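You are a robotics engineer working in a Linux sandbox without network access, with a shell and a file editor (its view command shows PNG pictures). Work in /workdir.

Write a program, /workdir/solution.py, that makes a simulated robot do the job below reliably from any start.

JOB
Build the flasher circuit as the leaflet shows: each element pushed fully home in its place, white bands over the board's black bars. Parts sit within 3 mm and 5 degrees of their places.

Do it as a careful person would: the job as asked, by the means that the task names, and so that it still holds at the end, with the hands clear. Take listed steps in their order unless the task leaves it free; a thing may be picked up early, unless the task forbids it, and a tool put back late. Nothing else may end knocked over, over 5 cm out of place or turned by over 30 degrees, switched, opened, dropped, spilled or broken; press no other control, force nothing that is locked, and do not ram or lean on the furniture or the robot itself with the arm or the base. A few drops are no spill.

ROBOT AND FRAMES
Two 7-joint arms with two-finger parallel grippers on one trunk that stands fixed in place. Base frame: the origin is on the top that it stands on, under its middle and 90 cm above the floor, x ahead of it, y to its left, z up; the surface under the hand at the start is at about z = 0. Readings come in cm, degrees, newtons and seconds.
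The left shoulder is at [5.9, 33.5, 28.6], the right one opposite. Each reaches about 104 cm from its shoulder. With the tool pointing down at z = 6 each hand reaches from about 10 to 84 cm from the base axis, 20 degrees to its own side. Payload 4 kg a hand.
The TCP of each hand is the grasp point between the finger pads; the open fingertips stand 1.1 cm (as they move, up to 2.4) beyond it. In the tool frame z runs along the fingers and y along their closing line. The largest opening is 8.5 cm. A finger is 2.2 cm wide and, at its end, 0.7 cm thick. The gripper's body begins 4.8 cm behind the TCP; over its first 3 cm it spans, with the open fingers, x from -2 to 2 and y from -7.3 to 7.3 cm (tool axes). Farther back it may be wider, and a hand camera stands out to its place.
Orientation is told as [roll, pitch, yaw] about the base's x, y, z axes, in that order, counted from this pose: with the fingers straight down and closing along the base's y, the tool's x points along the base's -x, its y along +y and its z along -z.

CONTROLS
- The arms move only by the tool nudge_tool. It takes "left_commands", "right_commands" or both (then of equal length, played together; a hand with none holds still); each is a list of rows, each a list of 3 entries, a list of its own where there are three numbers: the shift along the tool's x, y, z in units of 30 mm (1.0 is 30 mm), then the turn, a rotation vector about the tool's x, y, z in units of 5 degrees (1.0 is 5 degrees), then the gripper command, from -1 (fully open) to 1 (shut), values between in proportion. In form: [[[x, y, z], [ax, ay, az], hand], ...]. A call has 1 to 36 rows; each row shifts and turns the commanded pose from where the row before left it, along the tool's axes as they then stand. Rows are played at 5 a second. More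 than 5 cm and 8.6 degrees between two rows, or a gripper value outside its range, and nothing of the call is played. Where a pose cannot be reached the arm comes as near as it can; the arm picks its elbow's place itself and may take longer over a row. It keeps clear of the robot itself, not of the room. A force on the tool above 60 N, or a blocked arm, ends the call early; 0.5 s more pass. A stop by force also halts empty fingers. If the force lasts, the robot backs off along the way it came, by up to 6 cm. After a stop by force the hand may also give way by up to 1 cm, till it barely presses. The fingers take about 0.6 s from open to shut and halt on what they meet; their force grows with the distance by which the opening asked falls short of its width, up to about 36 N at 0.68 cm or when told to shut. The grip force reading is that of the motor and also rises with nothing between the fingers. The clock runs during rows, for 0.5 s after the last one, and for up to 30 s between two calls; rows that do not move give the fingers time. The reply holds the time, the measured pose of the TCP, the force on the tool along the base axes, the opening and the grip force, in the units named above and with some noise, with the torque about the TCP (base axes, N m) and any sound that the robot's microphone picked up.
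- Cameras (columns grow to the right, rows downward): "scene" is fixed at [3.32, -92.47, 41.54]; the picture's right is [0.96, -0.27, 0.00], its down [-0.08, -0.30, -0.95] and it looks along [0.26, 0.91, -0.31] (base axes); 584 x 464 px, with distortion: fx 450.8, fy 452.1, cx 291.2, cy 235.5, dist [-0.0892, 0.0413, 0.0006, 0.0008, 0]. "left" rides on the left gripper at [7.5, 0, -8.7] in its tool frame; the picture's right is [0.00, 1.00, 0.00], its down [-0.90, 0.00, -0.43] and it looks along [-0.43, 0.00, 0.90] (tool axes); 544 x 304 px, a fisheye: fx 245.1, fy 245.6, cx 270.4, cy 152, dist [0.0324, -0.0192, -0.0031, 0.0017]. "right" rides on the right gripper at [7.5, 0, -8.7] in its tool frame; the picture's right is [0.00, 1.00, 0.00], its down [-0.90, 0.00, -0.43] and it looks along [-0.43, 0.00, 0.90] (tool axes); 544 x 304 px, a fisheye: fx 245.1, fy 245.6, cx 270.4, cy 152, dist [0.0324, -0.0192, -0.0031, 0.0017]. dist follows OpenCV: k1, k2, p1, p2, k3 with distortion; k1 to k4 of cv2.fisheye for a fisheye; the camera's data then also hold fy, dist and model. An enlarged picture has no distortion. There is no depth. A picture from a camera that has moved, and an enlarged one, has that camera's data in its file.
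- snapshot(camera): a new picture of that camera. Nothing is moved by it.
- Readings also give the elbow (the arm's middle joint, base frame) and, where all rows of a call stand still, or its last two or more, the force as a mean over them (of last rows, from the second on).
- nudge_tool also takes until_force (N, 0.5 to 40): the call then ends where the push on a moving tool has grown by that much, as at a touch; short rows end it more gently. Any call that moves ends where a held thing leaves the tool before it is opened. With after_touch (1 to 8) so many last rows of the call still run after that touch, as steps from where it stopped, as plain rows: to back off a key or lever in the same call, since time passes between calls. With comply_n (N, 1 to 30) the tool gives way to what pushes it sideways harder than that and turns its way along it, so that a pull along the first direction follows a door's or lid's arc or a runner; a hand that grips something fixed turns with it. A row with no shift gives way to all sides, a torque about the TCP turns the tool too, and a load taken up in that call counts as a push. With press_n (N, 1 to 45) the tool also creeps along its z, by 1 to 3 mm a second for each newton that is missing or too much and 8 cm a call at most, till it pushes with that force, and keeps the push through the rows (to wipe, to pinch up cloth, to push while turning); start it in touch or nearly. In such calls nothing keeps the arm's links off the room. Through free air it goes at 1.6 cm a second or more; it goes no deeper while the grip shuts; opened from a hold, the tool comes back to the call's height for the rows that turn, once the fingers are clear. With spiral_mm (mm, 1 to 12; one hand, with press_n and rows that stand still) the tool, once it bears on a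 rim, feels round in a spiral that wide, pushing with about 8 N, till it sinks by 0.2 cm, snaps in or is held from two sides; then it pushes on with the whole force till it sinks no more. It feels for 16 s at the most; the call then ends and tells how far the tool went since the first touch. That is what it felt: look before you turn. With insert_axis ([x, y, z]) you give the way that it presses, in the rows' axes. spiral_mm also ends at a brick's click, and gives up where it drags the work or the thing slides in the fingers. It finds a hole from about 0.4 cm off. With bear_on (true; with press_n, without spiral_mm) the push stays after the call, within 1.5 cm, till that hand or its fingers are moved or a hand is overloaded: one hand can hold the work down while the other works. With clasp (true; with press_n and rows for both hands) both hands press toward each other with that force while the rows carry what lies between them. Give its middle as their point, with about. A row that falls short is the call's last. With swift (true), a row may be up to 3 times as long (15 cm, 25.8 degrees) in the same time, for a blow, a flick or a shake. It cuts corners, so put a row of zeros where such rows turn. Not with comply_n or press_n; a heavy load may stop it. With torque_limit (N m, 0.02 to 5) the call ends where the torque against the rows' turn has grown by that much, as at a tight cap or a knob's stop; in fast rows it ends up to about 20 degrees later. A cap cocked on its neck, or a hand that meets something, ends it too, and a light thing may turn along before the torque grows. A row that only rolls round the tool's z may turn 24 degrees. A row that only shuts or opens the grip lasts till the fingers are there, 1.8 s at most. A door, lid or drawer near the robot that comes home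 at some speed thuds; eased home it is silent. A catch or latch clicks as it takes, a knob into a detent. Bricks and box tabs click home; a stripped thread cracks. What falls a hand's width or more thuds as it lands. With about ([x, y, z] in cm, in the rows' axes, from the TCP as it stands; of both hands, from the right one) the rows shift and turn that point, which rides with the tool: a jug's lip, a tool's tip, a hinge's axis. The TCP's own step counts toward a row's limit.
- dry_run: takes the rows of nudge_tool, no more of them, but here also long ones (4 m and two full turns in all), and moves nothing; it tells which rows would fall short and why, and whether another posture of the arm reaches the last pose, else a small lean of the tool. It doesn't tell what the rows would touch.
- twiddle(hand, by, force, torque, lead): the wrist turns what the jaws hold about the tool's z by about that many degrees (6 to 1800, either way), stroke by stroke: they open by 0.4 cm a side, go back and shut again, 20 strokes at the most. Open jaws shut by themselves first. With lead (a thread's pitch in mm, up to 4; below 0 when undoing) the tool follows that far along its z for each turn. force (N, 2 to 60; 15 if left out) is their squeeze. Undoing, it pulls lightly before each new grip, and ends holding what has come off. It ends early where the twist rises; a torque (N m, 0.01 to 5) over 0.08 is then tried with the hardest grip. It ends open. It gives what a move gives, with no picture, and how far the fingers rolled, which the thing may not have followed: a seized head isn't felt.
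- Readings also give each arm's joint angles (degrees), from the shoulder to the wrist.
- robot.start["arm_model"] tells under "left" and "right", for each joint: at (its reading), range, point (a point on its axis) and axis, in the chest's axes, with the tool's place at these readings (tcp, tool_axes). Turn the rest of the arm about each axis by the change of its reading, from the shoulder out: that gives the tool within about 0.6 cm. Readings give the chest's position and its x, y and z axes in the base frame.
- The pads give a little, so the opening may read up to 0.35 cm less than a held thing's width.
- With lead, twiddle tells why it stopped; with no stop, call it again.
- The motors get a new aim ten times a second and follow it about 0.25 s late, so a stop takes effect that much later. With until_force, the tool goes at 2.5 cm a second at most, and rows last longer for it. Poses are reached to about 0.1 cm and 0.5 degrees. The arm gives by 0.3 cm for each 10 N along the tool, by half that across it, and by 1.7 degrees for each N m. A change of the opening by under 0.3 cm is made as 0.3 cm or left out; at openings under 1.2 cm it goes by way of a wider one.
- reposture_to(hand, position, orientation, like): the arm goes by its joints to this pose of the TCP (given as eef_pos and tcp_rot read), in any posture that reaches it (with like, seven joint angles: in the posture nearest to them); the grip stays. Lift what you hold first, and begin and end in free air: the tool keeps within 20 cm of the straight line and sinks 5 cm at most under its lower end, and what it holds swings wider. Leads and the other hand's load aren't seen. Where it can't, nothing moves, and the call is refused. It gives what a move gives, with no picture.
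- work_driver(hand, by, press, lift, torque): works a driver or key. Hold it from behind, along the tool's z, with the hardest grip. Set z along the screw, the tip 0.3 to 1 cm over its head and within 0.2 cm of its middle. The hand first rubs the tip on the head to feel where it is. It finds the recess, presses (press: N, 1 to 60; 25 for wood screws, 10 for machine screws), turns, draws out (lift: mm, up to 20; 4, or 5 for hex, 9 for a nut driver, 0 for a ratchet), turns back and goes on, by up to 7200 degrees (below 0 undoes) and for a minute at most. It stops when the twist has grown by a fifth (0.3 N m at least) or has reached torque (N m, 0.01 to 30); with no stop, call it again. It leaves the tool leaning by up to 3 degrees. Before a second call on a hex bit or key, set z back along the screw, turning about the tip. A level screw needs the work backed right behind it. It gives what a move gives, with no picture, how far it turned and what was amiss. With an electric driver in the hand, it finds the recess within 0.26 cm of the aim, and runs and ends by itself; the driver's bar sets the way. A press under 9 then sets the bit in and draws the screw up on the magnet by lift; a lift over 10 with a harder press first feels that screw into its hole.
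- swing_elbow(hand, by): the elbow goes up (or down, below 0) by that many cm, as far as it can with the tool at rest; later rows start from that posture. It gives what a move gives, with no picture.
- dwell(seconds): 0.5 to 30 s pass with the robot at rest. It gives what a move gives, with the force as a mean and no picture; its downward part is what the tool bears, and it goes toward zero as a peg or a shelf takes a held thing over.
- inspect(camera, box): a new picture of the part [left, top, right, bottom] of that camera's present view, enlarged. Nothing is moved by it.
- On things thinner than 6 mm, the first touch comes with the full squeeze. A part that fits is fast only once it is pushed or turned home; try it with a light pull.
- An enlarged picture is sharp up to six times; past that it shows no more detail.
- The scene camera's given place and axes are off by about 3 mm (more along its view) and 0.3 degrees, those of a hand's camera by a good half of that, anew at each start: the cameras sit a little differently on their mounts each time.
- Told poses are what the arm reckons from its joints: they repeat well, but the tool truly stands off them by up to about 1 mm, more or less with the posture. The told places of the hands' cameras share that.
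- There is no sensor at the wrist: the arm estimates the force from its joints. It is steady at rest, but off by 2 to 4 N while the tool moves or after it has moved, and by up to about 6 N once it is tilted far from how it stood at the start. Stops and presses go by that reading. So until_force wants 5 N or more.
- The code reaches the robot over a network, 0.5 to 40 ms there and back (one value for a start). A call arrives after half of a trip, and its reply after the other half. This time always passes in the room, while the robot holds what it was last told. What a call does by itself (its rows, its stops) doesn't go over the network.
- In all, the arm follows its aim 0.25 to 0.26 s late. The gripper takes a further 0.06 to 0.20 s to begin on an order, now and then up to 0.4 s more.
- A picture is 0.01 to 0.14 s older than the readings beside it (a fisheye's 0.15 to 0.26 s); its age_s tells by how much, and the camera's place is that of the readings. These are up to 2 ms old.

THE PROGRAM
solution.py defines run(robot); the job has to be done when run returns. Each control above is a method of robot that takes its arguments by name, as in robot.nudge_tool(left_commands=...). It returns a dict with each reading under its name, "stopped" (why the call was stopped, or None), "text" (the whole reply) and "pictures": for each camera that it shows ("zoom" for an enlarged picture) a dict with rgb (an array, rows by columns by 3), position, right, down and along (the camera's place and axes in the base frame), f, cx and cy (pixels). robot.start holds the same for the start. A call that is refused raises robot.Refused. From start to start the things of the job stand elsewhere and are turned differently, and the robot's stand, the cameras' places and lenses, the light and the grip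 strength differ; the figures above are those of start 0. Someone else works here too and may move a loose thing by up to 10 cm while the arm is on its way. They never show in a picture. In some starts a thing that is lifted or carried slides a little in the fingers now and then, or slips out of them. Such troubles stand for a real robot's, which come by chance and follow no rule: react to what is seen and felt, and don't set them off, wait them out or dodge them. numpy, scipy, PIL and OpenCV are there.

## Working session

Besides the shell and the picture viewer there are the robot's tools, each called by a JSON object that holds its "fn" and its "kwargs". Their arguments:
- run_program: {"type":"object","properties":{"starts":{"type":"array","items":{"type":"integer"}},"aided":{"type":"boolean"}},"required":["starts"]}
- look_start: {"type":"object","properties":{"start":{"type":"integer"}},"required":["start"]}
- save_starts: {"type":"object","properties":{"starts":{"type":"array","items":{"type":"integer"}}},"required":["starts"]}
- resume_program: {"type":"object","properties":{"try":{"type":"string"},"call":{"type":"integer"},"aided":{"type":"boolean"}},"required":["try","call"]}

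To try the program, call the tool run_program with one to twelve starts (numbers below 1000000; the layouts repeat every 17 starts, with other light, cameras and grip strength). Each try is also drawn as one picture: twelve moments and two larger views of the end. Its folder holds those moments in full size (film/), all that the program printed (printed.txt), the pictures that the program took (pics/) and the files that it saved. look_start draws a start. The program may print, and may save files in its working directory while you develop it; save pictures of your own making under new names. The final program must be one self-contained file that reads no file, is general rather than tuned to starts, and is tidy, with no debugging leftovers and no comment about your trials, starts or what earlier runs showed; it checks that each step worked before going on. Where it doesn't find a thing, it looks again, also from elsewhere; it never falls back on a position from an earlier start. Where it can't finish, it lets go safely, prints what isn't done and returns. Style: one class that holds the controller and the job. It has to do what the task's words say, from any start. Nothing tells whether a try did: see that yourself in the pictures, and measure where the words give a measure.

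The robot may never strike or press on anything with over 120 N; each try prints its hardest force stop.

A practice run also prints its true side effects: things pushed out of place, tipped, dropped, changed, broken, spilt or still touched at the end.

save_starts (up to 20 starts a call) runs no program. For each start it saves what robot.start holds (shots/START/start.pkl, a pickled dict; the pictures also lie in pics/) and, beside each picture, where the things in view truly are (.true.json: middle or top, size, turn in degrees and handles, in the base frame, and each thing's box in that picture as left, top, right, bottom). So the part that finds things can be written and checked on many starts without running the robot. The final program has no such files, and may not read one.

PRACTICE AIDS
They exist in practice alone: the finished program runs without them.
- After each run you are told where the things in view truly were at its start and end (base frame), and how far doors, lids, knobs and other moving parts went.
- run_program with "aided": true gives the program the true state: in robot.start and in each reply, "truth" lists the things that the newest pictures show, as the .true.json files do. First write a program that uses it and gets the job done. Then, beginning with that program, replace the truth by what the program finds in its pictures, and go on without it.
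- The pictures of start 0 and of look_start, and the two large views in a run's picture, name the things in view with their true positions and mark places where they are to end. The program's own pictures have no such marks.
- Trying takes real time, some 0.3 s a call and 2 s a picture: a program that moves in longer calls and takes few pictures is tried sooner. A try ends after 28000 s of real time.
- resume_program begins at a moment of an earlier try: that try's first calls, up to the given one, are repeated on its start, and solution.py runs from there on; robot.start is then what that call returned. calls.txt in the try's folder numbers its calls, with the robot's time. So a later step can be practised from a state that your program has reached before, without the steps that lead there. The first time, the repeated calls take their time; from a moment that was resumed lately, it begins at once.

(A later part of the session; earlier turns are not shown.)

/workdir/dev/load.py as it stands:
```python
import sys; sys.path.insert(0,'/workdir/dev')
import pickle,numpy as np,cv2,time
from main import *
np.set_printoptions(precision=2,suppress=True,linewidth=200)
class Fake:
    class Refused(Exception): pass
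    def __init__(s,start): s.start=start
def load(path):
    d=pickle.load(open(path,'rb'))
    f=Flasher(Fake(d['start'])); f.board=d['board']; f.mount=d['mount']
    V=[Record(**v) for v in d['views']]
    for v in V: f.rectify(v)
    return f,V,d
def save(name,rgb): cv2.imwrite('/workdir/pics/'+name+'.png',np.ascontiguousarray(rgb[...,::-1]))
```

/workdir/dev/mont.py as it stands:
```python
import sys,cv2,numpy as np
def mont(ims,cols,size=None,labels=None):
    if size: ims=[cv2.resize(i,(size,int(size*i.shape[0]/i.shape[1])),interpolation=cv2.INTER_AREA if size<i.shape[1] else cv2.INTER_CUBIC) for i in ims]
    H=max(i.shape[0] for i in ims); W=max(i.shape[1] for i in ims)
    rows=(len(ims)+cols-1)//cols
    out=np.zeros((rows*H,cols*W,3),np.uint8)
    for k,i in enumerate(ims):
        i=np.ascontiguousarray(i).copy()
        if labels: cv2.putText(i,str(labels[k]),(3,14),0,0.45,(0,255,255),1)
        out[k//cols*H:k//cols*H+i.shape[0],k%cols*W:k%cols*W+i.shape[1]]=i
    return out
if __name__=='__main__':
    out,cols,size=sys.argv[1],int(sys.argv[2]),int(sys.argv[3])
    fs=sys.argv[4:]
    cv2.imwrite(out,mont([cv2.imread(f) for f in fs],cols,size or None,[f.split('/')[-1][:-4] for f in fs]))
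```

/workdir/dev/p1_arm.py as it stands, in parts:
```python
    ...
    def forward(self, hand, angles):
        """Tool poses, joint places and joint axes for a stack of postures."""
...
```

{"fn": "run_program", "kwargs": {"starts": [25,26,31]}}

```text
start 25: the program ran to its end; ended at 279 s after 144 calls; force stops 0; side effects: none; picture: runs/011_start25/film.png
truly, at the start (base frame, cm): plug-in transistor middle [39.1, 50.3, 2.0], turned 166.0 degrees; plug-in transistor middle [43.6, -17.1, 1.9], turned -14.0 degrees; plug-in capacitor middle [48.4, 11.5, 0.9], turned -7.0 degrees; plug-in capacitor middle [58.6, -19.0, 0.9], turned 142.0 degrees; yellow resistor middle [54.9, 47.2, 0.9], turned -100.0 degrees; yellow resistor middle [48.9, -0.9, 0.9], turned 92.0 degrees; blue resistor middle [53.3, 40.5, 0.9], turned -33.0 degrees; blue resistor middle [11.9, -3.2, 0.9], turned -102.0 degrees; red lamp module middle [49.1, 22.3, 0.9], turned -94.0 degrees; green lamp module middle [34.5, -16.8, 0.9], turned -97.0 degrees; bridging plug middle [14.1, 11.0, 0.9], turned -159.0 degrees; bridging plug middle [11.7, -11.2, 0.9], turned 134.0 degrees; bridging plug middle [21.7, 34.3, 0.9], turned -82.0 degrees; plug-in fuse middle [15.5, 36.8, 0.9], turned -17.0 degrees; plug-in diode middle [39.3, -7.1, 2.5], turned 0.0 degrees; plug-in switch middle [32.7, 50.0, 0.9], turned 78.0 degrees
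truly, at the end (base frame, cm): plug-in transistor middle [39.1, 50.3, 2.0], turned 166.0 degrees; plug-in transistor middle [43.6, -17.1, 1.9], turned -14.0 degrees; plug-in capacitor middle [48.4, 11.5, 0.9], turned -7.0 degrees; plug-in capacitor middle [58.6, -19.0, 0.9], turned 142.0 degrees; yellow resistor middle [54.9, 47.2, 0.9], turned -100.0 degrees; yellow resistor middle [48.9, -0.9, 0.9], turned 92.0 degrees; blue resistor middle [53.3, 40.5, 0.9], turned -33.0 degrees; blue resistor middle [11.9, -3.2, 0.9], turned -102.0 degrees; red lamp module middle [49.1, 22.3, 0.9], turned -94.0 degrees; green lamp module middle [34.5, -16.8, 0.9], turned -97.0 degrees; bridging plug middle [14.1, 11.0, 0.9], turned -159.0 degrees; bridging plug middle [11.7, -11.2, 0.9], turned 134.0 degrees; bridging plug middle [21.7, 34.3, 0.9], turned -82.0 degrees; plug-in fuse middle [15.5, 36.8, 0.9], turned -17.0 degrees; plug-in diode middle [39.3, -7.1, 2.5], turned 0.0 degrees; plug-in switch middle [32.7, 50.0, 0.9], turned 78.0 degrees

start 26: the program ran to its end; ended at 239 s after 140 calls; force stops 0; side effects: none; picture: runs/011_start26/film.png
truly, at the start (base frame, cm): plug-in transistor middle [51.5, 12.3, 1.8], turned 89.0 degrees; plug-in transistor middle [54.4, -33.3, 2.0], turned 96.0 degrees; plug-in capacitor middle [14.3, 3.9, 0.9], turned 66.0 degrees; plug-in capacitor middle [49.6, -20.2, 0.9], turned 62.0 degrees; yellow resistor middle [40.2, 30.0, 0.9], turned 33.0 degrees; yellow resistor middle [16.2, -10.9, 0.9], turned -83.0 degrees; blue resistor middle [21.0, 7.8, 0.9], turned -63.0 degrees; blue resistor middle [41.8, -37.0, 0.9], turned -166.0 degrees; red lamp module middle [56.7, 25.3, 0.9], turned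 173.0 degrees; green lamp module middle [18.0, -36.6, 0.9], turned 32.0 degrees; bridging plug middle [17.3, -27.4, 0.9], turned -61.0 degrees; bridging plug middle [15.1, -17.8, 0.9], turned -116.0 degrees; bridging plug middle [14.3, 24.1, 0.9], turned -144.0 degrees; plug-in fuse middle [18.2, -5.1, 0.9], turned -101.0 degrees; plug-in diode middle [49.1, -10.2, 0.9], turned 146.0 degrees; plug-in switch middle [27.7, 31.2, 0.9], turned 108.0 degrees
truly, at the end (base frame, cm): plug-in transistor middle [51.5, 12.3, 1.8], turned 89.0 degrees; plug-in transistor middle [54.4, -33.3, 2.0], turned 96.0 degrees; plug-in capacitor middle [14.3, 3.9, 0.9], turned 66.0 degrees; plug-in capacitor middle [49.6, -20.2, 0.9], turned 62.0 degrees; yellow resistor middle [40.2, 30.0, 0.9], turned 33.0 degrees; yellow resistor middle [16.2, -10.9, 0.9], turned -83.0 degrees; blue resistor middle [21.0, 7.8, 0.9], turned -63.0 degrees; blue resistor middle [41.8, -37.0, 0.9], turned -166.0 degrees; red lamp module middle [56.7, 25.3, 0.9], turned 173.0 degrees; green lamp module middle [18.0, -36.6, 0.9], turned 32.0 degrees; bridging plug middle [17.3, -27.4, 0.9], turned -61.0 degrees; bridging plug middle [15.1, -17.8, 0.9], turned -116.0 degrees; bridging plug middle [14.3, 24.1, 0.9], turned -144.0 degrees; plug-in fuse middle [18.2, -5.1, 0.9], turned -101.0 degrees; plug-in diode middle [49.1, -10.2, 0.9], turned 146.0 degrees; plug-in switch middle [27.7, 31.2, 0.9], turned 108.0 degrees

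start 31: the program ran to its end; ended at 271 s after 154 calls; force stops 0; side effects: none; picture: runs/011_start31/film.png
truly, at the start (base frame, cm): plug-in transistor middle [19.6, 39.7, 2.0], turned 76.0 degrees; plug-in transistor middle [49.6, 13.8, 2.0], turned 128.0 degrees; plug-in capacitor middle [34.6, 49.9, 0.9], turned 172.0 degrees; plug-in capacitor middle [10.8, 12.0, 0.9], turned -108.0 degrees; yellow resistor middle [12.3, 23.1, 0.9], turned -124.0 degrees; yellow resistor middle [55.0, -13.2, 0.9], turned -68.0 degrees; blue resistor middle [48.8, 46.5, 0.9], turned -90.0 degrees; blue resistor middle [13.5, -9.0, 0.9], turned -160.0 degrees; red lamp module middle [48.9, 21.1, 0.9], turned -126.0 degrees; green lamp module middle [49.2, -2.5, 0.9], turned 50.0 degrees; bridging plug middle [41.1, -17.2, 0.9], turned -155.0 degrees; bridging plug middle [37.7, -3.8, 1.4], turned 0.0 degrees; bridging plug middle [19.4, 8.0, 0.9], turned 145.0 degrees; plug-in fuse middle [18.9, 26.8, 0.9], turned 75.0 degrees; plug-in diode middle [48.4, 4.1, 0.9], turned -89.0 degrees; plug-in switch middle [48.8, 30.0, 0.9], turned 82.0 degrees
truly, at the end (base frame, cm): plug-in transistor middle [19.6, 39.7, 2.0], turned 76.0 degrees; plug-in transistor middle [49.6, 13.8, 2.0], turned 128.0 degrees; plug-in capacitor middle [34.6, 49.9, 0.9], turned 172.0 degrees; plug-in capacitor middle [10.8, 12.0, 0.9], turned -108.0 degrees; yellow resistor middle [12.3, 23.1, 0.9], turned -124.0 degrees; yellow resistor middle [55.0, -13.2, 0.9], turned -68.0 degrees; blue resistor middle [48.8, 46.5, 0.9], turned -90.0 degrees; blue resistor middle [13.5, -9.0, 0.9], turned -160.0 degrees; red lamp module middle [48.9, 21.1, 0.9], turned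 -126.0 degrees; green lamp module middle [49.2, -2.5, 0.9], turned 50.0 degrees; bridging plug middle [41.1, -17.2, 0.9], turned -155.0 degrees; bridging plug middle [37.7, -3.8, 1.4], turned 0.0 degrees; bridging plug middle [19.4, 8.0, 0.9], turned 145.0 degrees; plug-in fuse middle [18.9, 26.8, 0.9], turned 75.0 degrees; plug-in diode middle [48.4, 4.1, 0.9], turned -89.0 degrees; plug-in switch middle [48.8, 30.0, 0.9], turned 82.0 degrees
```

```bash
cd /workdir; for d in runs/011_*; do echo $d; grep -E '^(station|part|real)' $d/log.txt | awk '/^station/{s=s $NF} /^part/{p=p $NF} /^real/{r=$2} END{print s,p,r}'; grep -c stopped $d/log.txt; done; du -sh runs/011*
```

```text
runs/011_start25
2222222222222222 2222222222212222 355.26085805892944
0
runs/011_start26
2222222222222222 2222222222222222 308.4301941394806
0
runs/011_start31
2222222222222222 2222222222222222 343.2516083717346
0
91M	runs/011_start25
96M	runs/011_start26
94M	runs/011_start31
```

{"fn": "run_program", "kwargs": {"starts": [17,20,21,24,27,28,29,30,32]}}

```text
start 17: the program ran to its end; ended at 296 s after 155 calls; force stops 0; side effects: none; picture: runs/012_start17/film.png
truly, at the start (base frame, cm): plug-in transistor middle [42.3, 24.5, 2.0], turned -122.0 degrees; plug-in transistor middle [58.6, -33.3, 2.0], turned 161.0 degrees; plug-in capacitor middle [18.4, 28.4, 0.9], turned -51.0 degrees; plug-in capacitor middle [38.9, -36.5, 0.9], turned -82.0 degrees; yellow resistor middle [16.9, 7.2, 0.9], turned -44.0 degrees; yellow resistor middle [48.1, -37.6, 0.9], turned -136.0 degrees; blue resistor middle [54.8, 23.0, 0.9], turned 91.0 degrees; blue resistor middle [17.9, -12.7, 0.9], turned 60.0 degrees; red lamp module middle [16.4, -5.3, 0.9], turned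 171.0 degrees; green lamp module middle [16.1, -21.2, 0.9], turned -131.0 degrees; bridging plug middle [24.0, -34.1, 2.2], turned 131.0 degrees; bridging plug middle [49.4, -8.0, 0.9], turned -38.0 degrees; bridging plug middle [9.6, 15.7, 0.9], turned 46.0 degrees; plug-in fuse middle [36.6, 28.3, 0.9], turned -96.0 degrees; plug-in diode middle [51.4, -26.2, 0.9], turned -79.0 degrees; plug-in switch middle [28.5, 30.7, 0.9], turned 22.0 degrees
truly, at the end (base frame, cm): plug-in transistor middle [42.3, 24.5, 2.0], turned -122.0 degrees; plug-in transistor middle [58.6, -33.3, 2.0], turned 161.0 degrees; plug-in capacitor middle [18.4, 28.4, 0.9], turned -51.0 degrees; plug-in capacitor middle [38.9, -36.5, 0.9], turned -82.0 degrees; yellow resistor middle [16.9, 7.2, 0.9], turned -44.0 degrees; yellow resistor middle [48.1, -37.6, 0.9], turned -136.0 degrees; blue resistor middle [54.8, 23.0, 0.9], turned 91.0 degrees; blue resistor middle [17.9, -12.7, 0.9], turned 60.0 degrees; red lamp module middle [16.4, -5.3, 0.9], turned 171.0 degrees; green lamp module middle [16.1, -21.2, 0.9], turned -131.0 degrees; bridging plug middle [24.0, -34.1, 2.2], turned 131.0 degrees; bridging plug middle [49.4, -8.0, 0.9], turned -38.0 degrees; bridging plug middle [9.6, 15.7, 0.9], turned 46.0 degrees; plug-in fuse middle [36.6, 28.3, 0.9], turned -96.0 degrees; plug-in diode middle [51.4, -26.2, 0.9], turned -79.0 degrees; plug-in switch middle [28.5, 30.7, 0.9], turned 22.0 degrees

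start 20: the program ran to its end; ended at 277 s after 151 calls; force stops 0; side effects: none; picture: runs/012_start20/film.png
truly, at the start (base frame, cm): plug-in transistor middle [47.3, 32.2, 2.0], turned 75.0 degrees; plug-in transistor middle [17.6, -27.7, 2.0], turned -171.0 degrees; plug-in capacitor middle [44.2, 25.6, 0.9], turned 37.0 degrees; plug-in capacitor middle [33.1, -27.1, 2.5], turned 0.0 degrees; yellow resistor middle [15.0, 28.4, 0.9], turned 44.0 degrees; yellow resistor middle [18.4, -35.0, 0.9], turned 96.0 degrees; blue resistor middle [16.9, 0.4, 0.9], turned 104.0 degrees; blue resistor middle [53.3, -35.5, 0.9], turned 10.0 degrees; red lamp module middle [12.8, 15.8, 0.9], turned 38.0 degrees; green lamp module middle [42.9, -36.7, 0.9], turned 86.0 degrees; bridging plug middle [15.5, -19.5, 0.9], turned -72.0 degrees; bridging plug middle [34.3, -36.4, 0.9], turned -176.0 degrees; bridging plug middle [28.5, 27.4, 0.9], turned 168.0 degrees; plug-in fuse middle [39.1, 13.8, 2.5], turned 2.0 degrees; plug-in diode middle [17.2, -6.9, 0.9], turned -127.0 degrees; plug-in switch middle [45.3, 14.0, 2.5], turned 1.0 degrees
truly, at the end (base frame, cm): plug-in transistor middle [47.3, 32.2, 2.0], turned 75.0 degrees; plug-in transistor middle [17.6, -27.7, 2.0], turned -171.0 degrees; plug-in capacitor middle [39.9, 33.4, 0.9], turned 37.0 degrees; plug-in capacitor middle [33.1, -27.1, 2.5], turned 0.0 degrees; yellow resistor middle [15.0, 28.4, 0.9], turned 44.0 degrees; yellow resistor middle [18.4, -35.0, 0.9], turned 96.0 degrees; blue resistor middle [16.9, 0.4, 0.9], turned 104.0 degrees; blue resistor middle [53.3, -35.5, 0.9], turned 10.0 degrees; red lamp module middle [12.8, 15.8, 0.9], turned 38.0 degrees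; green lamp module middle [42.9, -36.7, 0.9], turned 86.0 degrees; bridging plug middle [15.5, -19.5, 0.9], turned -72.0 degrees; bridging plug middle [34.3, -36.4, 0.9], turned -176.0 degrees; bridging plug middle [28.5, 27.4, 0.9], turned 168.0 degrees; plug-in fuse middle [39.1, 13.8, 2.5], turned 2.0 degrees; plug-in diode middle [17.2, -6.9, 0.9], turned -127.0 degrees; plug-in switch middle [45.3, 14.0, 2.5], turned 1.0 degrees

start 21: the program ran to its end; ended at 293 s after 154 calls; force stops 0; side effects: none; picture: runs/012_start21/film.png
truly, at the start (base frame, cm): plug-in transistor middle [20.8, 26.4, 2.0], turned 176.0 degrees; plug-in transistor middle [59.7, -36.7, 2.0], turned -93.0 degrees; plug-in capacitor middle [35.2, 29.0, 0.9], turned -42.0 degrees; plug-in capacitor middle [18.7, -24.9, 0.9], turned -105.0 degrees; yellow resistor middle [60.2, 22.4, 0.9], turned 152.0 degrees; yellow resistor middle [31.2, -36.6, 0.9], turned 82.0 degrees; blue resistor middle [13.1, 4.9, 0.9], turned 109.0 degrees; blue resistor middle [50.1, -21.1, 0.9], turned -148.0 degrees; red lamp module middle [18.2, -11.6, 0.9], turned -74.0 degrees; green lamp module middle [5.7, -19.7, 0.9], turned -33.0 degrees; bridging plug middle [38.0, -36.6, 0.9], turned -1.0 degrees; bridging plug middle [11.3, -10.9, 0.9], turned 101.0 degrees; bridging plug middle [17.6, 12.8, 0.9], turned -17.0 degrees; plug-in fuse middle [53.0, 25.2, 0.9], turned 31.0 degrees; plug-in diode middle [21.6, -30.8, 0.9], turned -168.0 degrees; plug-in switch middle [50.3, 1.5, 0.9], turned 121.0 degrees
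truly, at the end (base frame, cm): plug-in transistor middle [20.8, 26.4, 2.0], turned 176.0 degrees; plug-in transistor middle [59.7, -36.7, 2.0], turned -93.0 degrees; plug-in capacitor middle [35.2, 29.0, 0.9], turned -42.0 degrees; plug-in capacitor middle [18.7, -24.9, 0.9], turned -105.0 degrees; yellow resistor middle [60.2, 22.4, 0.9], turned 152.0 degrees; yellow resistor middle [31.2, -36.6, 0.9], turned 82.0 degrees; blue resistor middle [13.1, 4.9, 0.9], turned 109.0 degrees; blue resistor middle [50.1, -21.1, 0.9], turned -148.0 degrees; red lamp module middle [18.2, -11.6, 0.9], turned -74.0 degrees; green lamp module middle [5.7, -19.7, 0.9], turned -33.0 degrees; bridging plug middle [38.0, -36.6, 0.9], turned -1.0 degrees; bridging plug middle [11.3, -10.9, 0.9], turned 101.0 degrees; bridging plug middle [17.6, 12.8, 0.9], turned -17.0 degrees; plug-in fuse middle [53.0, 25.2, 0.9], turned 31.0 degrees; plug-in diode middle [21.6, -30.8, 0.9], turned -168.0 degrees; plug-in switch middle [50.3, 1.5, 0.9], turned 121.0 degrees

start 24: the program ran to its end; ended at 268 s after 144 calls; force stops 0; side effects: none; picture: runs/012_start24/film.png
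truly, at the start (base frame, cm): plug-in transistor middle [23.2, 28.5, 2.0], turned -68.0 degrees; plug-in transistor middle [45.5, -32.3, 2.5], turned 0.0 degrees; plug-in capacitor middle [54.4, 24.6, 0.9], turned 106.0 degrees; plug-in capacitor middle [17.2, -33.3, 0.9], turned 143.0 degrees; yellow resistor middle [19.7, 21.8, 0.9], turned 13.0 degrees; yellow resistor middle [19.6, -5.7, 0.9], turned 27.0 degrees; blue resistor middle [49.0, -4.3, 0.9], turned 83.0 degrees; blue resistor middle [37.1, -37.2, 0.9], turned -2.0 degrees; red lamp module middle [12.5, 9.4, 0.9], turned -151.0 degrees; green lamp module middle [49.7, -20.4, 0.9], turned 65.0 degrees; bridging plug middle [11.4, -11.4, 0.9], turned 52.0 degrees; bridging plug middle [54.9, -33.9, 0.9], turned 28.0 degrees; bridging plug middle [37.6, 27.4, 0.9], turned -49.0 degrees; plug-in fuse middle [13.3, -5.3, 0.9], turned 95.0 degrees; plug-in diode middle [49.7, -12.8, 0.9], turned 19.0 degrees; plug-in switch middle [17.1, 1.4, 0.9], turned -64.0 degrees
truly, at the end (base frame, cm): plug-in transistor middle [23.2, 28.5, 2.0], turned -68.0 degrees; plug-in transistor middle [45.5, -32.3, 2.5], turned 0.0 degrees; plug-in capacitor middle [54.4, 24.6, 0.9], turned 106.0 degrees; plug-in capacitor middle [17.2, -33.3, 0.9], turned 143.0 degrees; yellow resistor middle [19.7, 21.8, 0.9], turned 13.0 degrees; yellow resistor middle [19.6, -5.7, 0.9], turned 27.0 degrees; blue resistor middle [49.0, -4.3, 0.9], turned 83.0 degrees; blue resistor middle [37.1, -37.2, 0.9], turned -2.0 degrees; red lamp module middle [12.5, 9.4, 0.9], turned -151.0 degrees; green lamp module middle [49.7, -20.4, 0.9], turned 65.0 degrees; bridging plug middle [11.4, -11.4, 0.9], turned 52.0 degrees; bridging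 plug middle [54.9, -33.9, 0.9], turned 28.0 degrees; bridging plug middle [37.6, 27.4, 0.9], turned -49.0 degrees; plug-in fuse middle [13.3, -5.3, 0.9], turned 95.0 degrees; plug-in diode middle [49.7, -12.8, 0.9], turned 19.0 degrees; plug-in switch middle [17.1, 1.4, 0.9], turned -64.0 degrees

start 27: the program ran to its end; ended at 306 s after 160 calls; force stops 0; side effects: pressed on wallx- with the arm or base; picture: runs/012_start27/film.png
truly, at the start (base frame, cm): plug-in transistor middle [12.0, 14.9, 2.0], turned 34.0 degrees; plug-in transistor middle [49.5, -26.9, 2.0], turned 84.0 degrees; plug-in capacitor middle [49.8, 37.8, 0.9], turned -101.0 degrees; plug-in capacitor middle [4.7, -14.5, 0.9], turned -22.0 degrees; yellow resistor middle [8.7, 23.5, 0.9], turned -115.0 degrees; yellow resistor middle [40.5, -17.1, 2.5], turned 0.0 degrees; blue resistor middle [42.0, 40.3, 0.9], turned -74.0 degrees; blue resistor middle [12.2, -14.5, 0.9], turned -71.0 degrees; red lamp module middle [14.2, -1.5, 0.9], turned -72.0 degrees; green lamp module middle [28.1, -22.3, 2.8], turned 0.0 degrees; bridging plug middle [21.9, -17.1, 2.2], turned 0.0 degrees; bridging plug middle [11.5, -22.6, 0.9], turned -72.0 degrees; bridging plug middle [9.9, 8.3, 0.9], turned -2.0 degrees; plug-in fuse middle [33.9, 37.6, 0.9], turned 76.0 degrees; plug-in diode middle [15.1, -8.3, 0.9], turned -95.0 degrees; plug-in switch middle [44.6, 9.9, 0.9], turned 65.0 degrees
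truly, at the end (base frame, cm): plug-in transistor middle [12.0, 14.9, 2.0], turned 34.0 degrees; plug-in transistor middle [49.5, -26.9, 2.0], turned 84.0 degrees; plug-in capacitor middle [52.3, 43.7, 0.9], turned -100.0 degrees; plug-in capacitor middle [4.7, -14.5, 0.9], turned -22.0 degrees; yellow resistor middle [8.7, 23.5, 0.9], turned -115.0 degrees; yellow resistor middle [40.5, -17.1, 2.5], turned 0.0 degrees; blue resistor middle [42.0, 40.3, 0.9], turned -74.0 degrees; blue resistor middle [12.2, -14.5, 0.9], turned -71.0 degrees; red lamp module middle [14.2, -1.5, 0.9], turned -72.0 degrees; green lamp module middle [28.1, -22.3, 2.8], turned 0.0 degrees; bridging plug middle [21.9, -17.1, 2.2], turned 0.0 degrees; bridging plug middle [11.5, -22.6, 0.9], turned -72.0 degrees; bridging plug middle [9.9, 8.3, 0.9], turned -2.0 degrees; plug-in fuse middle [33.9, 37.6, 0.9], turned 76.0 degrees; plug-in diode middle [15.1, -8.3, 0.9], turned -95.0 degrees; plug-in switch middle [44.6, 9.9, 0.9], turned 65.0 degrees

start 28: the program ran to its end; ended at 294 s after 151 calls; force stops 0; side effects: none; picture: runs/012_start28/film.png
truly, at the start (base frame, cm): plug-in transistor middle [54.5, 34.5, 2.0], turned -61.0 degrees; plug-in transistor middle [45.5, -17.3, 2.5], turned 0.0 degrees; plug-in capacitor middle [49.8, 47.4, 0.9], turned 166.0 degrees; plug-in capacitor middle [55.2, -24.3, 0.9], turned -26.0 degrees; yellow resistor middle [21.8, 41.8, 0.9], turned 128.0 degrees; yellow resistor middle [13.8, -1.0, 0.9], turned 36.0 degrees; blue resistor middle [17.6, 15.4, 0.9], turned -116.0 degrees; blue resistor middle [35.7, -23.1, 0.9], turned 47.0 degrees; red lamp module middle [33.2, 41.0, 0.9], turned 75.0 degrees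; green lamp module middle [58.9, -17.6, 0.9], turned -172.0 degrees; bridging plug middle [17.1, -9.0, 0.9], turned 10.0 degrees; bridging plug middle [48.9, -6.2, 0.9], turned -50.0 degrees; bridging plug middle [9.0, 23.8, 0.9], turned -78.0 degrees; plug-in fuse middle [49.6, 24.3, 0.9], turned -21.0 degrees; plug-in diode middle [26.4, -21.7, 0.9], turned 11.0 degrees; plug-in switch middle [45.5, 29.1, 2.5], turned 0.0 degrees
truly, at the end (base frame, cm): plug-in transistor middle [54.5, 34.5, 2.0], turned -61.0 degrees; plug-in transistor middle [45.5, -17.3, 2.5], turned 0.0 degrees; plug-in capacitor middle [49.8, 47.4, 0.9], turned 166.0 degrees; plug-in capacitor middle [55.2, -24.3, 0.9], turned -26.0 degrees; yellow resistor middle [21.8, 41.8, 0.9], turned 128.0 degrees; yellow resistor middle [13.8, -1.0, 0.9], turned 36.0 degrees; blue resistor middle [17.6, 15.4, 0.9], turned -116.0 degrees; blue resistor middle [35.7, -23.1, 0.9], turned 47.0 degrees; red lamp module middle [33.2, 41.0, 0.9], turned 75.0 degrees; green lamp module middle [58.9, -17.6, 0.9], turned -172.0 degrees; bridging plug middle [17.1, -9.0, 0.9], turned 10.0 degrees; bridging plug middle [48.9, -6.2, 0.9], turned -50.0 degrees; bridging plug middle [9.0, 23.8, 0.9], turned -78.0 degrees; plug-in fuse middle [49.6, 24.3, 0.9], turned -21.0 degrees; plug-in diode middle [26.4, -21.7, 0.9], turned 11.0 degrees; plug-in switch middle [45.5, 29.1, 2.5], turned 0.0 degrees

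start 29: the program ran to its end; ended at 278 s after 153 calls; force stops 0; side effects: none; picture: runs/012_start29/film.png
truly, at the start (base frame, cm): plug-in transistor middle [47.1, 42.8, 2.3], turned 48.0 degrees; plug-in transistor middle [47.8, -13.5, 2.5], turned -1.0 degrees; plug-in capacitor middle [57.6, 42.9, 0.9], turned 179.0 degrees; plug-in capacitor middle [53.2, -12.6, 0.9], turned 47.0 degrees; yellow resistor middle [26.6, 45.8, 0.9], turned -31.0 degrees; yellow resistor middle [49.6, 6.7, 0.9], turned -118.0 degrees; blue resistor middle [7.1, 19.0, 0.9], turned 92.0 degrees; blue resistor middle [18.1, 20.8, 0.9], turned 2.0 degrees; red lamp module middle [37.6, 45.6, 0.9], turned -137.0 degrees; green lamp module middle [10.1, -10.3, 0.9], turned -152.0 degrees; bridging plug middle [16.5, -7.7, 0.9], turned 101.0 degrees; bridging plug middle [41.6, -13.4, 2.2], turned -1.0 degrees; bridging plug middle [49.7, 15.5, 0.9], turned 103.0 degrees; plug-in fuse middle [15.3, 41.8, 0.9], turned -87.0 degrees; plug-in diode middle [48.9, -0.5, 0.9], turned 61.0 degrees; plug-in switch middle [31.6, 44.3, 0.9], turned 33.0 degrees
truly, at the end (base frame, cm): plug-in transistor middle [47.1, 42.8, 2.3], turned 48.0 degrees; plug-in transistor middle [47.8, -13.5, 2.5], turned -1.0 degrees; plug-in capacitor middle [57.6, 42.9, 0.9], turned 179.0 degrees; plug-in capacitor middle [53.2, -12.6, 0.9], turned 47.0 degrees; yellow resistor middle [26.6, 45.8, 0.9], turned -31.0 degrees; yellow resistor middle [49.6, 6.7, 0.9], turned -118.0 degrees; blue resistor middle [7.1, 19.0, 0.9], turned 92.0 degrees; blue resistor middle [18.1, 20.8, 0.9], turned 2.0 degrees; red lamp module middle [37.6, 45.6, 0.9], turned -137.0 degrees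; green lamp module middle [10.1, -10.3, 0.9], turned -152.0 degrees; bridging plug middle [16.5, -7.7, 0.9], turned 101.0 degrees; bridging plug middle [41.6, -13.4, 2.2], turned -1.0 degrees; bridging plug middle [49.7, 15.5, 0.9], turned 103.0 degrees; plug-in fuse middle [15.3, 41.8, 0.9], turned -87.0 degrees; plug-in diode middle [48.9, -0.5, 0.9], turned 61.0 degrees; plug-in switch middle [31.6, 44.3, 0.9], turned 33.0 degrees

start 30: the program ran to its end; ended at 301 s after 159 calls; force stops 0; side effects: none; picture: runs/012_start30/film.png
truly, at the start (base frame, cm): plug-in transistor middle [23.3, 32.3, 2.0], turned -56.0 degrees; plug-in transistor middle [13.6, -19.0, 1.8], turned 38.0 degrees; plug-in capacitor middle [11.8, 24.6, 0.9], turned 71.0 degrees; plug-in capacitor middle [22.9, -31.9, 0.9], turned -9.0 degrees; yellow resistor middle [7.8, 14.9, 0.9], turned -74.0 degrees; yellow resistor middle [45.4, -4.8, 0.9], turned 101.0 degrees; blue resistor middle [11.8, 2.0, 0.9], turned -13.0 degrees; blue resistor middle [47.3, -25.4, 0.9], turned -2.0 degrees; red lamp module middle [12.0, -7.7, 0.9], turned 3.0 degrees; green lamp module middle [54.5, -30.0, 0.9], turned 152.0 degrees; bridging plug middle [45.0, -13.5, 0.9], turned 101.0 degrees; bridging plug middle [31.8, -31.3, 0.9], turned 70.0 degrees; bridging plug middle [42.7, 32.9, 0.9], turned -32.0 degrees; plug-in fuse middle [14.6, 8.8, 0.9], turned 107.0 degrees; plug-in diode middle [44.2, 2.1, 0.9], turned 143.0 degrees; plug-in switch middle [44.5, 13.3, 0.9], turned -27.0 degrees
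truly, at the end (base frame, cm): plug-in transistor middle [23.3, 32.3, 2.0], turned -56.0 degrees; plug-in transistor middle [13.6, -19.0, 1.8], turned 38.0 degrees; plug-in capacitor middle [11.8, 24.6, 0.9], turned 71.0 degrees; plug-in capacitor middle [22.9, -31.9, 0.9], turned -9.0 degrees; yellow resistor middle [7.8, 14.9, 0.9], turned -74.0 degrees; yellow resistor middle [45.4, -4.8, 0.9], turned 101.0 degrees; blue resistor middle [11.8, 2.0, 0.9], turned -13.0 degrees; blue resistor middle [47.3, -25.4, 0.9], turned -2.0 degrees; red lamp module middle [12.0, -7.7, 0.9], turned 3.0 degrees; green lamp module middle [54.5, -30.0, 0.9], turned 152.0 degrees; bridging plug middle [45.0, -13.5, 0.9], turned 101.0 degrees; bridging plug middle [31.8, -31.3, 0.9], turned 70.0 degrees; bridging plug middle [42.7, 32.9, 0.9], turned -32.0 degrees; plug-in fuse middle [14.6, 8.8, 0.9], turned 107.0 degrees; plug-in diode middle [44.2, 2.1, 0.9], turned 143.0 degrees; plug-in switch middle [45.4, 10.4, 0.9], turned -27.0 degrees

start 32: the program ran to its end; ended at 276 s after 150 calls; force stops 0; side effects: none; picture: runs/012_start32/film.png
truly, at the start (base frame, cm): plug-in transistor middle [54.5, 24.7, 2.0], turned 28.0 degrees; plug-in transistor middle [27.2, -37.1, 2.2], turned -161.0 degrees; plug-in capacitor middle [51.0, 11.6, 0.9], turned -25.0 degrees; plug-in capacitor middle [15.2, -11.6, 0.9], turned -101.0 degrees; yellow resistor middle [34.2, 24.2, 0.9], turned -101.0 degrees; yellow resistor middle [49.7, -3.9, 0.9], turned 119.0 degrees; blue resistor middle [14.6, 0.1, 0.9], turned -173.0 degrees; blue resistor middle [35.2, -36.9, 0.9], turned -21.0 degrees; red lamp module middle [28.9, 30.2, 0.9], turned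 44.0 degrees; green lamp module middle [19.4, -18.6, 0.9], turned -22.0 degrees; bridging plug middle [52.5, -31.6, 0.9], turned -87.0 degrees; bridging plug middle [50.9, -23.3, 0.9], turned -88.0 degrees; bridging plug middle [20.1, 4.4, 0.9], turned 108.0 degrees; plug-in fuse middle [16.4, 12.1, 0.9], turned -40.0 degrees; plug-in diode middle [38.2, -26.9, 2.5], turned -1.0 degrees; plug-in switch middle [42.2, 27.3, 0.9], turned -113.0 degrees
truly, at the end (base frame, cm): plug-in transistor middle [54.5, 24.7, 2.0], turned 28.0 degrees; plug-in transistor middle [27.2, -37.1, 2.2], turned -161.0 degrees; plug-in capacitor middle [51.0, 11.6, 0.9], turned -25.0 degrees; plug-in capacitor middle [15.2, -11.6, 0.9], turned -101.0 degrees; yellow resistor middle [34.2, 24.2, 0.9], turned -101.0 degrees; yellow resistor middle [49.7, -3.9, 0.9], turned 119.0 degrees; blue resistor middle [14.6, 0.1, 0.9], turned -173.0 degrees; blue resistor middle [35.2, -36.9, 0.9], turned -21.0 degrees; red lamp module middle [28.9, 30.2, 0.9], turned 44.0 degrees; green lamp module middle [19.4, -18.6, 0.9], turned -22.0 degrees; bridging plug middle [52.5, -31.6, 0.9], turned -87.0 degrees; bridging plug middle [50.9, -23.3, 0.9], turned -88.0 degrees; bridging plug middle [20.1, 4.4, 0.9], turned 108.0 degrees; plug-in fuse middle [16.4, 12.1, 0.9], turned -40.0 degrees; plug-in diode middle [38.2, -26.9, 2.5], turned -1.0 degrees; plug-in switch middle [42.2, 27.3, 0.9], turned -113.0 degrees
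```

```bash
cd /workdir; for d in runs/012_*; do echo -n "$d "; grep -E '^(station|part|real)' $d/log.txt | awk '/^station/{s=s $NF} /^part/{p=p $NF} /^real/{r=$2} END{print s,p,r}'; grep -c stopped $d/log.txt; done | paste - -; ls -l --time-style=full-iso runs/012_*/views.pkl | awk '{print $7,$9}'
```

```text
runs/012_start17 2222222222222222 2222222222212222 415.9124047756195	4
runs/012_start20 2222222222222222 2222222222222222 416.7529435157776	0
runs/012_start21 2222222222222222 2222222222221222 394.5380702018738	5
runs/012_start24 2222222222222222 2222222222222222 385.77441668510437	0
runs/012_start27 2222222222222222 2222222222222222 441.6647562980652	13
runs/012_start28 2222222222202222 2222222222222222 421.121333360672	0
runs/012_start29 2222222222222222 2222222222222222 405.81807947158813	0
runs/012_start30 2222222222222222 2222222222112222 385.58641242980957	6
runs/012_start32 2222222222222222 2222222222212222 388.9466042518616	0
04:52:03.548306986 runs/012_start17/views.pkl
04:51:07.692304630 runs/012_start20/views.pkl
04:51:45.492306225 runs/012_start21/views.pkl
04:51:25.584305385 runs/012_start24/views.pkl
04:51:31.828305648 runs/012_start27/views.pkl
04:51:17.404305040 runs/012_start28/views.pkl
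04:50:57.656304207 runs/012_start29/views.pkl
04:52:09.888307254 runs/012_start30/views.pkl
04:51:38.940305948 runs/012_start32/views.pkl
```

```bash
cd /workdir
for s in 17 27; do echo == $s; grep -B1 stopped runs/012_start$s/log.txt | cut -c1-330 | head -14; done; grep -h stopped runs/012_start{21,30}/log.txt | cut -c1-330 | head -4
```

```text
== 17
  # 109 inspect {'camera': 'left', 'box': [202, 21, 340, 160]}
  # 110 nud l 36  t198.7 [52.63, 30.53, 14.72] [25.5, -24.2, 137.0] F [0.0, -0.4, 0.8] gap 8.51 [ -7  58 -18  55   7 102  29] the left forearm leant on something, up to 48 N | hardest press of base, trunk or arm so far: 48 N | stops so far: 1 | stopped in row 29 (left hand): the arm was blocked (forearm on something outside); th
  # 111 rep l 0  t200.6 [53.87, 29.97, 13.59] [31.2, -17.4, 126.8] F [-1.7, 0.0, 0.4] gap 8.51 [ -5  60 -12  52   2 104  44] the left forearm leant on something, up to 66 N | hardest press of base, trunk or arm so far: 65 N | stops so far: 2 | stopped (left hand): the arm was blocked (forearm on something outside); the commanded
  # 112 nud l 8  t201.4 [53.89, 29.76, 13.63] [31.9, -16.1, 125.4] F [-0.7, 0.6, 0.2] gap 8.51 [ -5  60 -13  52   2 103  45] the left forearm leant on something, up to 61 N | hardest press of base, trunk or arm so far: 65 N | stops so far: 3 | stopped in row 2 (left hand): the arm was blocked (forearm on something outside); the 
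  # 113 nud l 8  t202.2 [53.8, 29.64, 13.74] [32.6, -15.1, 123.9] F [-0.1, 0.5, -0.3] gap 8.51 [ -5  60 -14  52   2 104  46] the left forearm leant on something, up to 75 N | hardest press of base, trunk or arm so far: 71 N | stops so far: 4 | stopped in row 2 (left hand): the arm was blocked (forearm on something outside); the 
== 27
  # 93 inspect {'camera': 'left', 'box': [201, 22, 339, 160]}
  # 94 rep l 0  t154.0 [48.53, 40.1, 7.78] [22.7, 27.2, 31.4] F [1.2, -0.4, -0.1] gap 8.52 [-19  61 -32  70  29  93 138] the left forearm leant on something, up to 62 N | hardest press of base, trunk or arm so far: 61 N | stops so far: 1 | stopped (left hand): the arm was blocked (forearm on something outside); the commanded pos
  # 95 rep l 0  t156.0 [47.01, 39.77, 7.88] [20.6, 29.4, 28.5] F [0.4, -0.6, 0.7] gap 8.52 [-19  59 -31  73  27  91 141] the left forearm leant on something, up to 87 N | hardest press of base, trunk or arm so far: 85 N | stops so far: 2 | stopped (left hand): the arm was blocked (forearm on something outside); the commanded pos
  # 96 rep l 0  t158.2 [46.94, 40.33, 7.71] [11.5, 34.1, 21.5] F [0.6, 2.1, 0.9] gap 8.52 [-22  60 -30  72  23  91 152] the left forearm leant on something, up to 46 N | hardest press of base, trunk or arm so far: 85 N | stops so far: 3 | stopped (left hand): the arm was blocked (forearm on something outside); the commanded pose
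  # 97 rep l 0  t163.0 [46.13, 40.62, 6.69] [39.2, -7.7, 104.9] F [0.9, 0.3, 1.6] gap 8.52 [-17  60 -16  69  13  92  72] hardest press of base, trunk or arm so far: 85 N | stops so far: 3
  # 98 rep l 0  t166.7 [46.0, 40.54, 6.5] [9.0, -40.5, 174.3] F [-0.2, 0.7, 0.9] gap 8.52 [-12  61  -5  68   4  93   9] the left wrist leant on something, up to 73 N | hardest press of base, trunk or arm so far: 85 N | stops so far: 4 | stopped (left hand): the arm was blocked (hand on something outside); the commanded pose is n
--
part 6 2
  # 101 nud l 33  t177.5 [45.67, 39.36, 16.33] [39.1, -0.7, 96.4] F [0.9, -0.6, -1.0] gap 8.52 [-21  53 -28  68  16 102  77] the left forearm leant on something, up to 44 N | hardest press of base, trunk or arm so far: 85 N | stops so far: 5 | stopped in row 28 (left hand): the arm was blocked (forearm on something outside); the
  # 102 nud l 8  t179.3 [45.85, 39.45, 14.98] [38.4, 2.1, 91.7] F [-0.2, 0.1, -0.2] gap 8.52 [-21  54 -29  69  18 100  81] the left forearm leant on something, up to 39 N | hardest press of base, trunk or arm so far: 85 N | stops so far: 6 | stopped in row 3 (left hand): the arm was blocked (forearm on something outside); the co
  # 103 nud l 7  t181.0 [46.29, 39.65, 13.91] [37.0, 4.7, 87.0] F [-0.1, 0.5, -0.3] gap 8.52 [-22  55 -30  70  19  98  86] the left forearm leant on something, up to 41 N | hardest press of base, trunk or arm so far: 85 N | stops so far: 7 | stopped in row 3 (left hand): the arm was blocked (forearm on something outside); the co
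  # 104 nud l 6  t182.0 [47.89, 39.58, 12.73] [35.8, 6.4, 82.9] F [-0.7, 0.6, -0.3] gap 8.52 [-21  57 -31  67  21  99  90] the left forearm leant on something, up to 42 N | hardest press of base, trunk or arm so far: 85 N | stops so far: 8 | stopped in row 3 (left hand): the arm was blocked (forearm on something outside); the co
--
  # 106 inspect {'camera': 'left', 'box': [202, 22, 340, 160]}
  # 90 rep l 0  t148.8 [59.2, 26.61, 8.89] [-28.7, 7.9, -35.4] F [1.3, -0.3, -1.0] gap 8.51 [   4   61   17   56  -30   92 -132] the left wrist leant on something, up to 62 N | hardest press of base, trunk or arm so far: 59 N | stops so far: 1 | stopped (left hand): the arm was blocked (hand on something outside); the commanded 
  # 91 nud l 3  t149.7 [59.15, 26.57, 8.96] [-28.6, 9.0, -33.5] F [0.5, -0.4, -1.8] gap 8.51 [   4   61   18   56  -30   92 -134] the left wrist leant on something, up to 53 N | hardest press of base, trunk or arm so far: 59 N | stops so far: 2 | stopped in row 2 (left hand): the arm was blocked (hand on something outside); the 
  # 92 nud l 4  t150.5 [59.0, 26.56, 9.03] [-28.6, 9.8, -32.6] F [2.0, -0.5, -2.2] gap 8.51 [   4   61   18   56  -31   93 -135] the left wrist leant on something, up to 72 N | hardest press of base, trunk or arm so far: 71 N | stops so far: 3 | stopped in row 2 (left hand): the arm was blocked (hand on something outside); the c
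  # 93 nud l 6  t152.9 [57.74, 26.4, 9.75] [-29.7, 9.8, -31.6] F [1.8, -1.7, -1.4] gap 8.51 [   4   59   18   59  -31   92 -135] the left wrist leant on something, up to 59 N | hardest press of base, trunk or arm so far: 71 N | stops so far: 4 | stopped in row 6 (left hand): the arm was blocked (hand on something outside); the c
```

```bash
cd /workdir/dev; cat > t1.py <<'EOF'
from load import *
import re
for s in (17,21,27,30):
    f,V,d=load(f'/workdir/runs/012_start{s}/views.pkl')
    print('start',s,'board',f.board[:2,3])
    for l in open(f'/workdir/runs/012_start{s}/log.txt'):
        if 'leant' in l and 'stopped' in l:
            q=np.radians([float(x) for x in re.search(r'gap [0-9.]+ \[([-0-9 ]+)\]',l).group(1).split()])
            tools,P,A=f.forward('left',q); o=np.r_[f.board[:2,3],0]
            print(' ',re.search(r'the left (\w+( \w+)?) leant',l).group(1),'elbow',P[0,3]-o,'wrist',P[0,5]-o,'j7',P[0,6]-o,'tcp',tools[0,:3,3]-o)
EOF
python3 t1.py | cut -c1-170; cd ..; python3 dev/mont.py pics/a.png 2 700 runs/012_start17/film/*07*.png runs/012_start27/film/*06*.png 2>&1 | tail -1; ls runs/012_start17/film runs/012_start17/pics | head -24
```

```text
start 17 board [34.72 -6.51]
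  forearm elbow [ 6.54 44.41 51.03] wrist [35.54 39.31 39.98] j7 [26.21 38.04 26.13] tcp [18.31 36.99 14.37]
  forearm elbow [ 7.48 43.23 49.72] wrist [36.69 39.95 38.53] j7 [26.94 38.22 25.02] tcp [18.67 36.77 13.56]
  forearm elbow [ 7.48 43.23 49.73] wrist [36.66 39.53 38.63] j7 [27.16 37.64 24.97] tcp [19.1  36.06 13.38]
  forearm elbow [ 7.47 43.23 49.74] wrist [36.64 39.11 38.73] j7 [26.89 37.14 25.25] tcp [18.63 35.49 13.82]
start 21 board [34.69 -6.55]
  wrist elbow [ 8.17 37.53 48.81] wrist [36.14 42.58 35.38] j7 [29.68 37.23 20.88] tcp [24.21 32.7   8.59]
  wrist elbow [ 8.17 37.53 48.8 ] wrist [36.11 43.03 35.48] j7 [29.72 37.84 20.9 ] tcp [24.29 33.45  8.53]
  wrist elbow [ 8.17 37.53 48.8 ] wrist [36.11 43.03 35.48] j7 [29.55 37.51 21.09] tcp [23.99 32.85  8.89]
  wrist elbow [ 7.44 37.58 50.08] wrist [35.1  43.37 36.29] j7 [28.65 37.72 21.9 ] tcp [23.17 32.94  9.7 ]
  wrist elbow [ 8.17 37.53 48.8 ] wrist [36.11 43.03 35.48] j7 [29.55 37.51 21.09] tcp [23.99 32.85  8.89]
start 27 board [29.68  3.42]
  forearm elbow [10.76 42.1  49.25] wrist [36.25 33.72 32.85] j7 [26.7  35.35 19.19] tcp [18.61 36.75  7.61]
  forearm elbow [10.07 41.85 50.51] wrist [35.12 33.5  33.44] j7 [25.65 34.89 19.7 ] tcp [17.62 36.1   8.04]
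  forearm elbow [ 9.74 43.74 49.87] wrist [35.2  37.28 32.59] j7 [25.38 36.99 19.02] tcp [17.05 36.77  7.52]
  wrist elbow [12.19 37.74 49.01] wrist [36.67 39.68 29.37] j7 [25.63 38.01 16.89] tcp [16.27 36.61  6.3 ]
  forearm elbow [ 7.31 42.12 54.12] wrist [35.49 37.65 40.9 ] j7 [25.16 36.6  27.75] tcp [16.4  35.72 16.61]
  forearm elbow [ 7.72 42.28 53.54] wrist [35.44 37.06 39.65] j7 [25.24 36.39 26.38] tcp [16.6  35.84 15.13]
  forearm elbow [ 7.88 42.99 52.95] wrist [35.23 37.49 38.43] j7 [25.16 36.74 25.06] tcp [16.62 36.11 13.73]
  forearm elbow [ 8.88 42.74 51.75] wrist [36.48 36.76 37.92] j7 [26.52 36.36 24.46] tcp [18.07 36.04 13.05]
  wrist elbow [ 8.56 26.21 55.4 ] wrist [34.89 35.11 40.69] j7 [29.34 33.2  25.  ] tcp [24.63 31.6  11.7 ]
  wrist elbow [ 8.96 25.59 54.82] wrist [35.12 34.55 39.84] j7 [28.96 33.1  24.33] tcp [23.74 31.9  11.18]
  wrist elbow [ 8.9  25.02 54.82] wrist [34.84 34.14 39.56] j7 [28.21 32.77 24.24] tcp [22.59 31.63 11.25]
  wrist elbow [ 9.34 24.95 54.24] wrist [35.02 34.11 38.56] j7 [28.38 32.87 23.24] tcp [22.75 31.85 10.24]
  wrist elbow [10.28 25.4  53.07] wrist [36.25 34.23 37.68] j7 [28.96 32.14 22.75] tcp [22.79 30.39 10.08]
start 30 board [29.72 -1.46]
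  forearm elbow [ 8.5  44.94 53.52] wrist [35.54 39.52 38.4 ] j7 [25.78 36.56 25.13] tcp [17.48 34.05 13.87]
  forearm elbow [ 9.31 45.19 52.32] wrist [35.53 39.44 35.94] j7 [25.34 36.63 22.96] tcp [16.69 34.25 11.94]
  forearm elbow [ 9.12 45.76 52.32] wrist [35.44 40.47 35.94] j7 [25.54 37.72 22.72] tcp [17.14 35.39 11.5 ]
  forearm elbow [ 9.68 44.02 52.31] wrist [36.57 38.8  36.86] j7 [27.22 37.17 23.06] tcp [19.29 35.8  11.36]
  forearm elbow [ 9.68 44.02 52.31] wrist [36.57 38.8  36.86] j7 [27.22 37.17 23.06] tcp [19.29 35.8  11.36]
  forearm elbow [ 9.29 43.91 52.89] wrist [35.24 39.13 35.79] j7 [25.19 38.78 22.4 ] tcp [16.66 38.5  11.04]
runs/012_start17/film:
00_0s.png
01_20s.png
02_44s.png
03_58s.png
04_80s.png
05_107s.png
06_131s.png
07_160s.png
08_192s.png
09_216s.png
10_263s.png
11_296s.png

runs/012_start17/pics:
000_left.json
000_left.png
000_right.json
000_right.png
000_scene.json
000_scene.png
004_zoom.json
004_zoom.png
006_zoom.json
```

```bash
cd /workdir; python3 dev/mont.py pics/a.png 2 640 runs/012_start17/film/08_192s.png runs/012_start17/pics/000_scene.png
```

```text
(no output)
```

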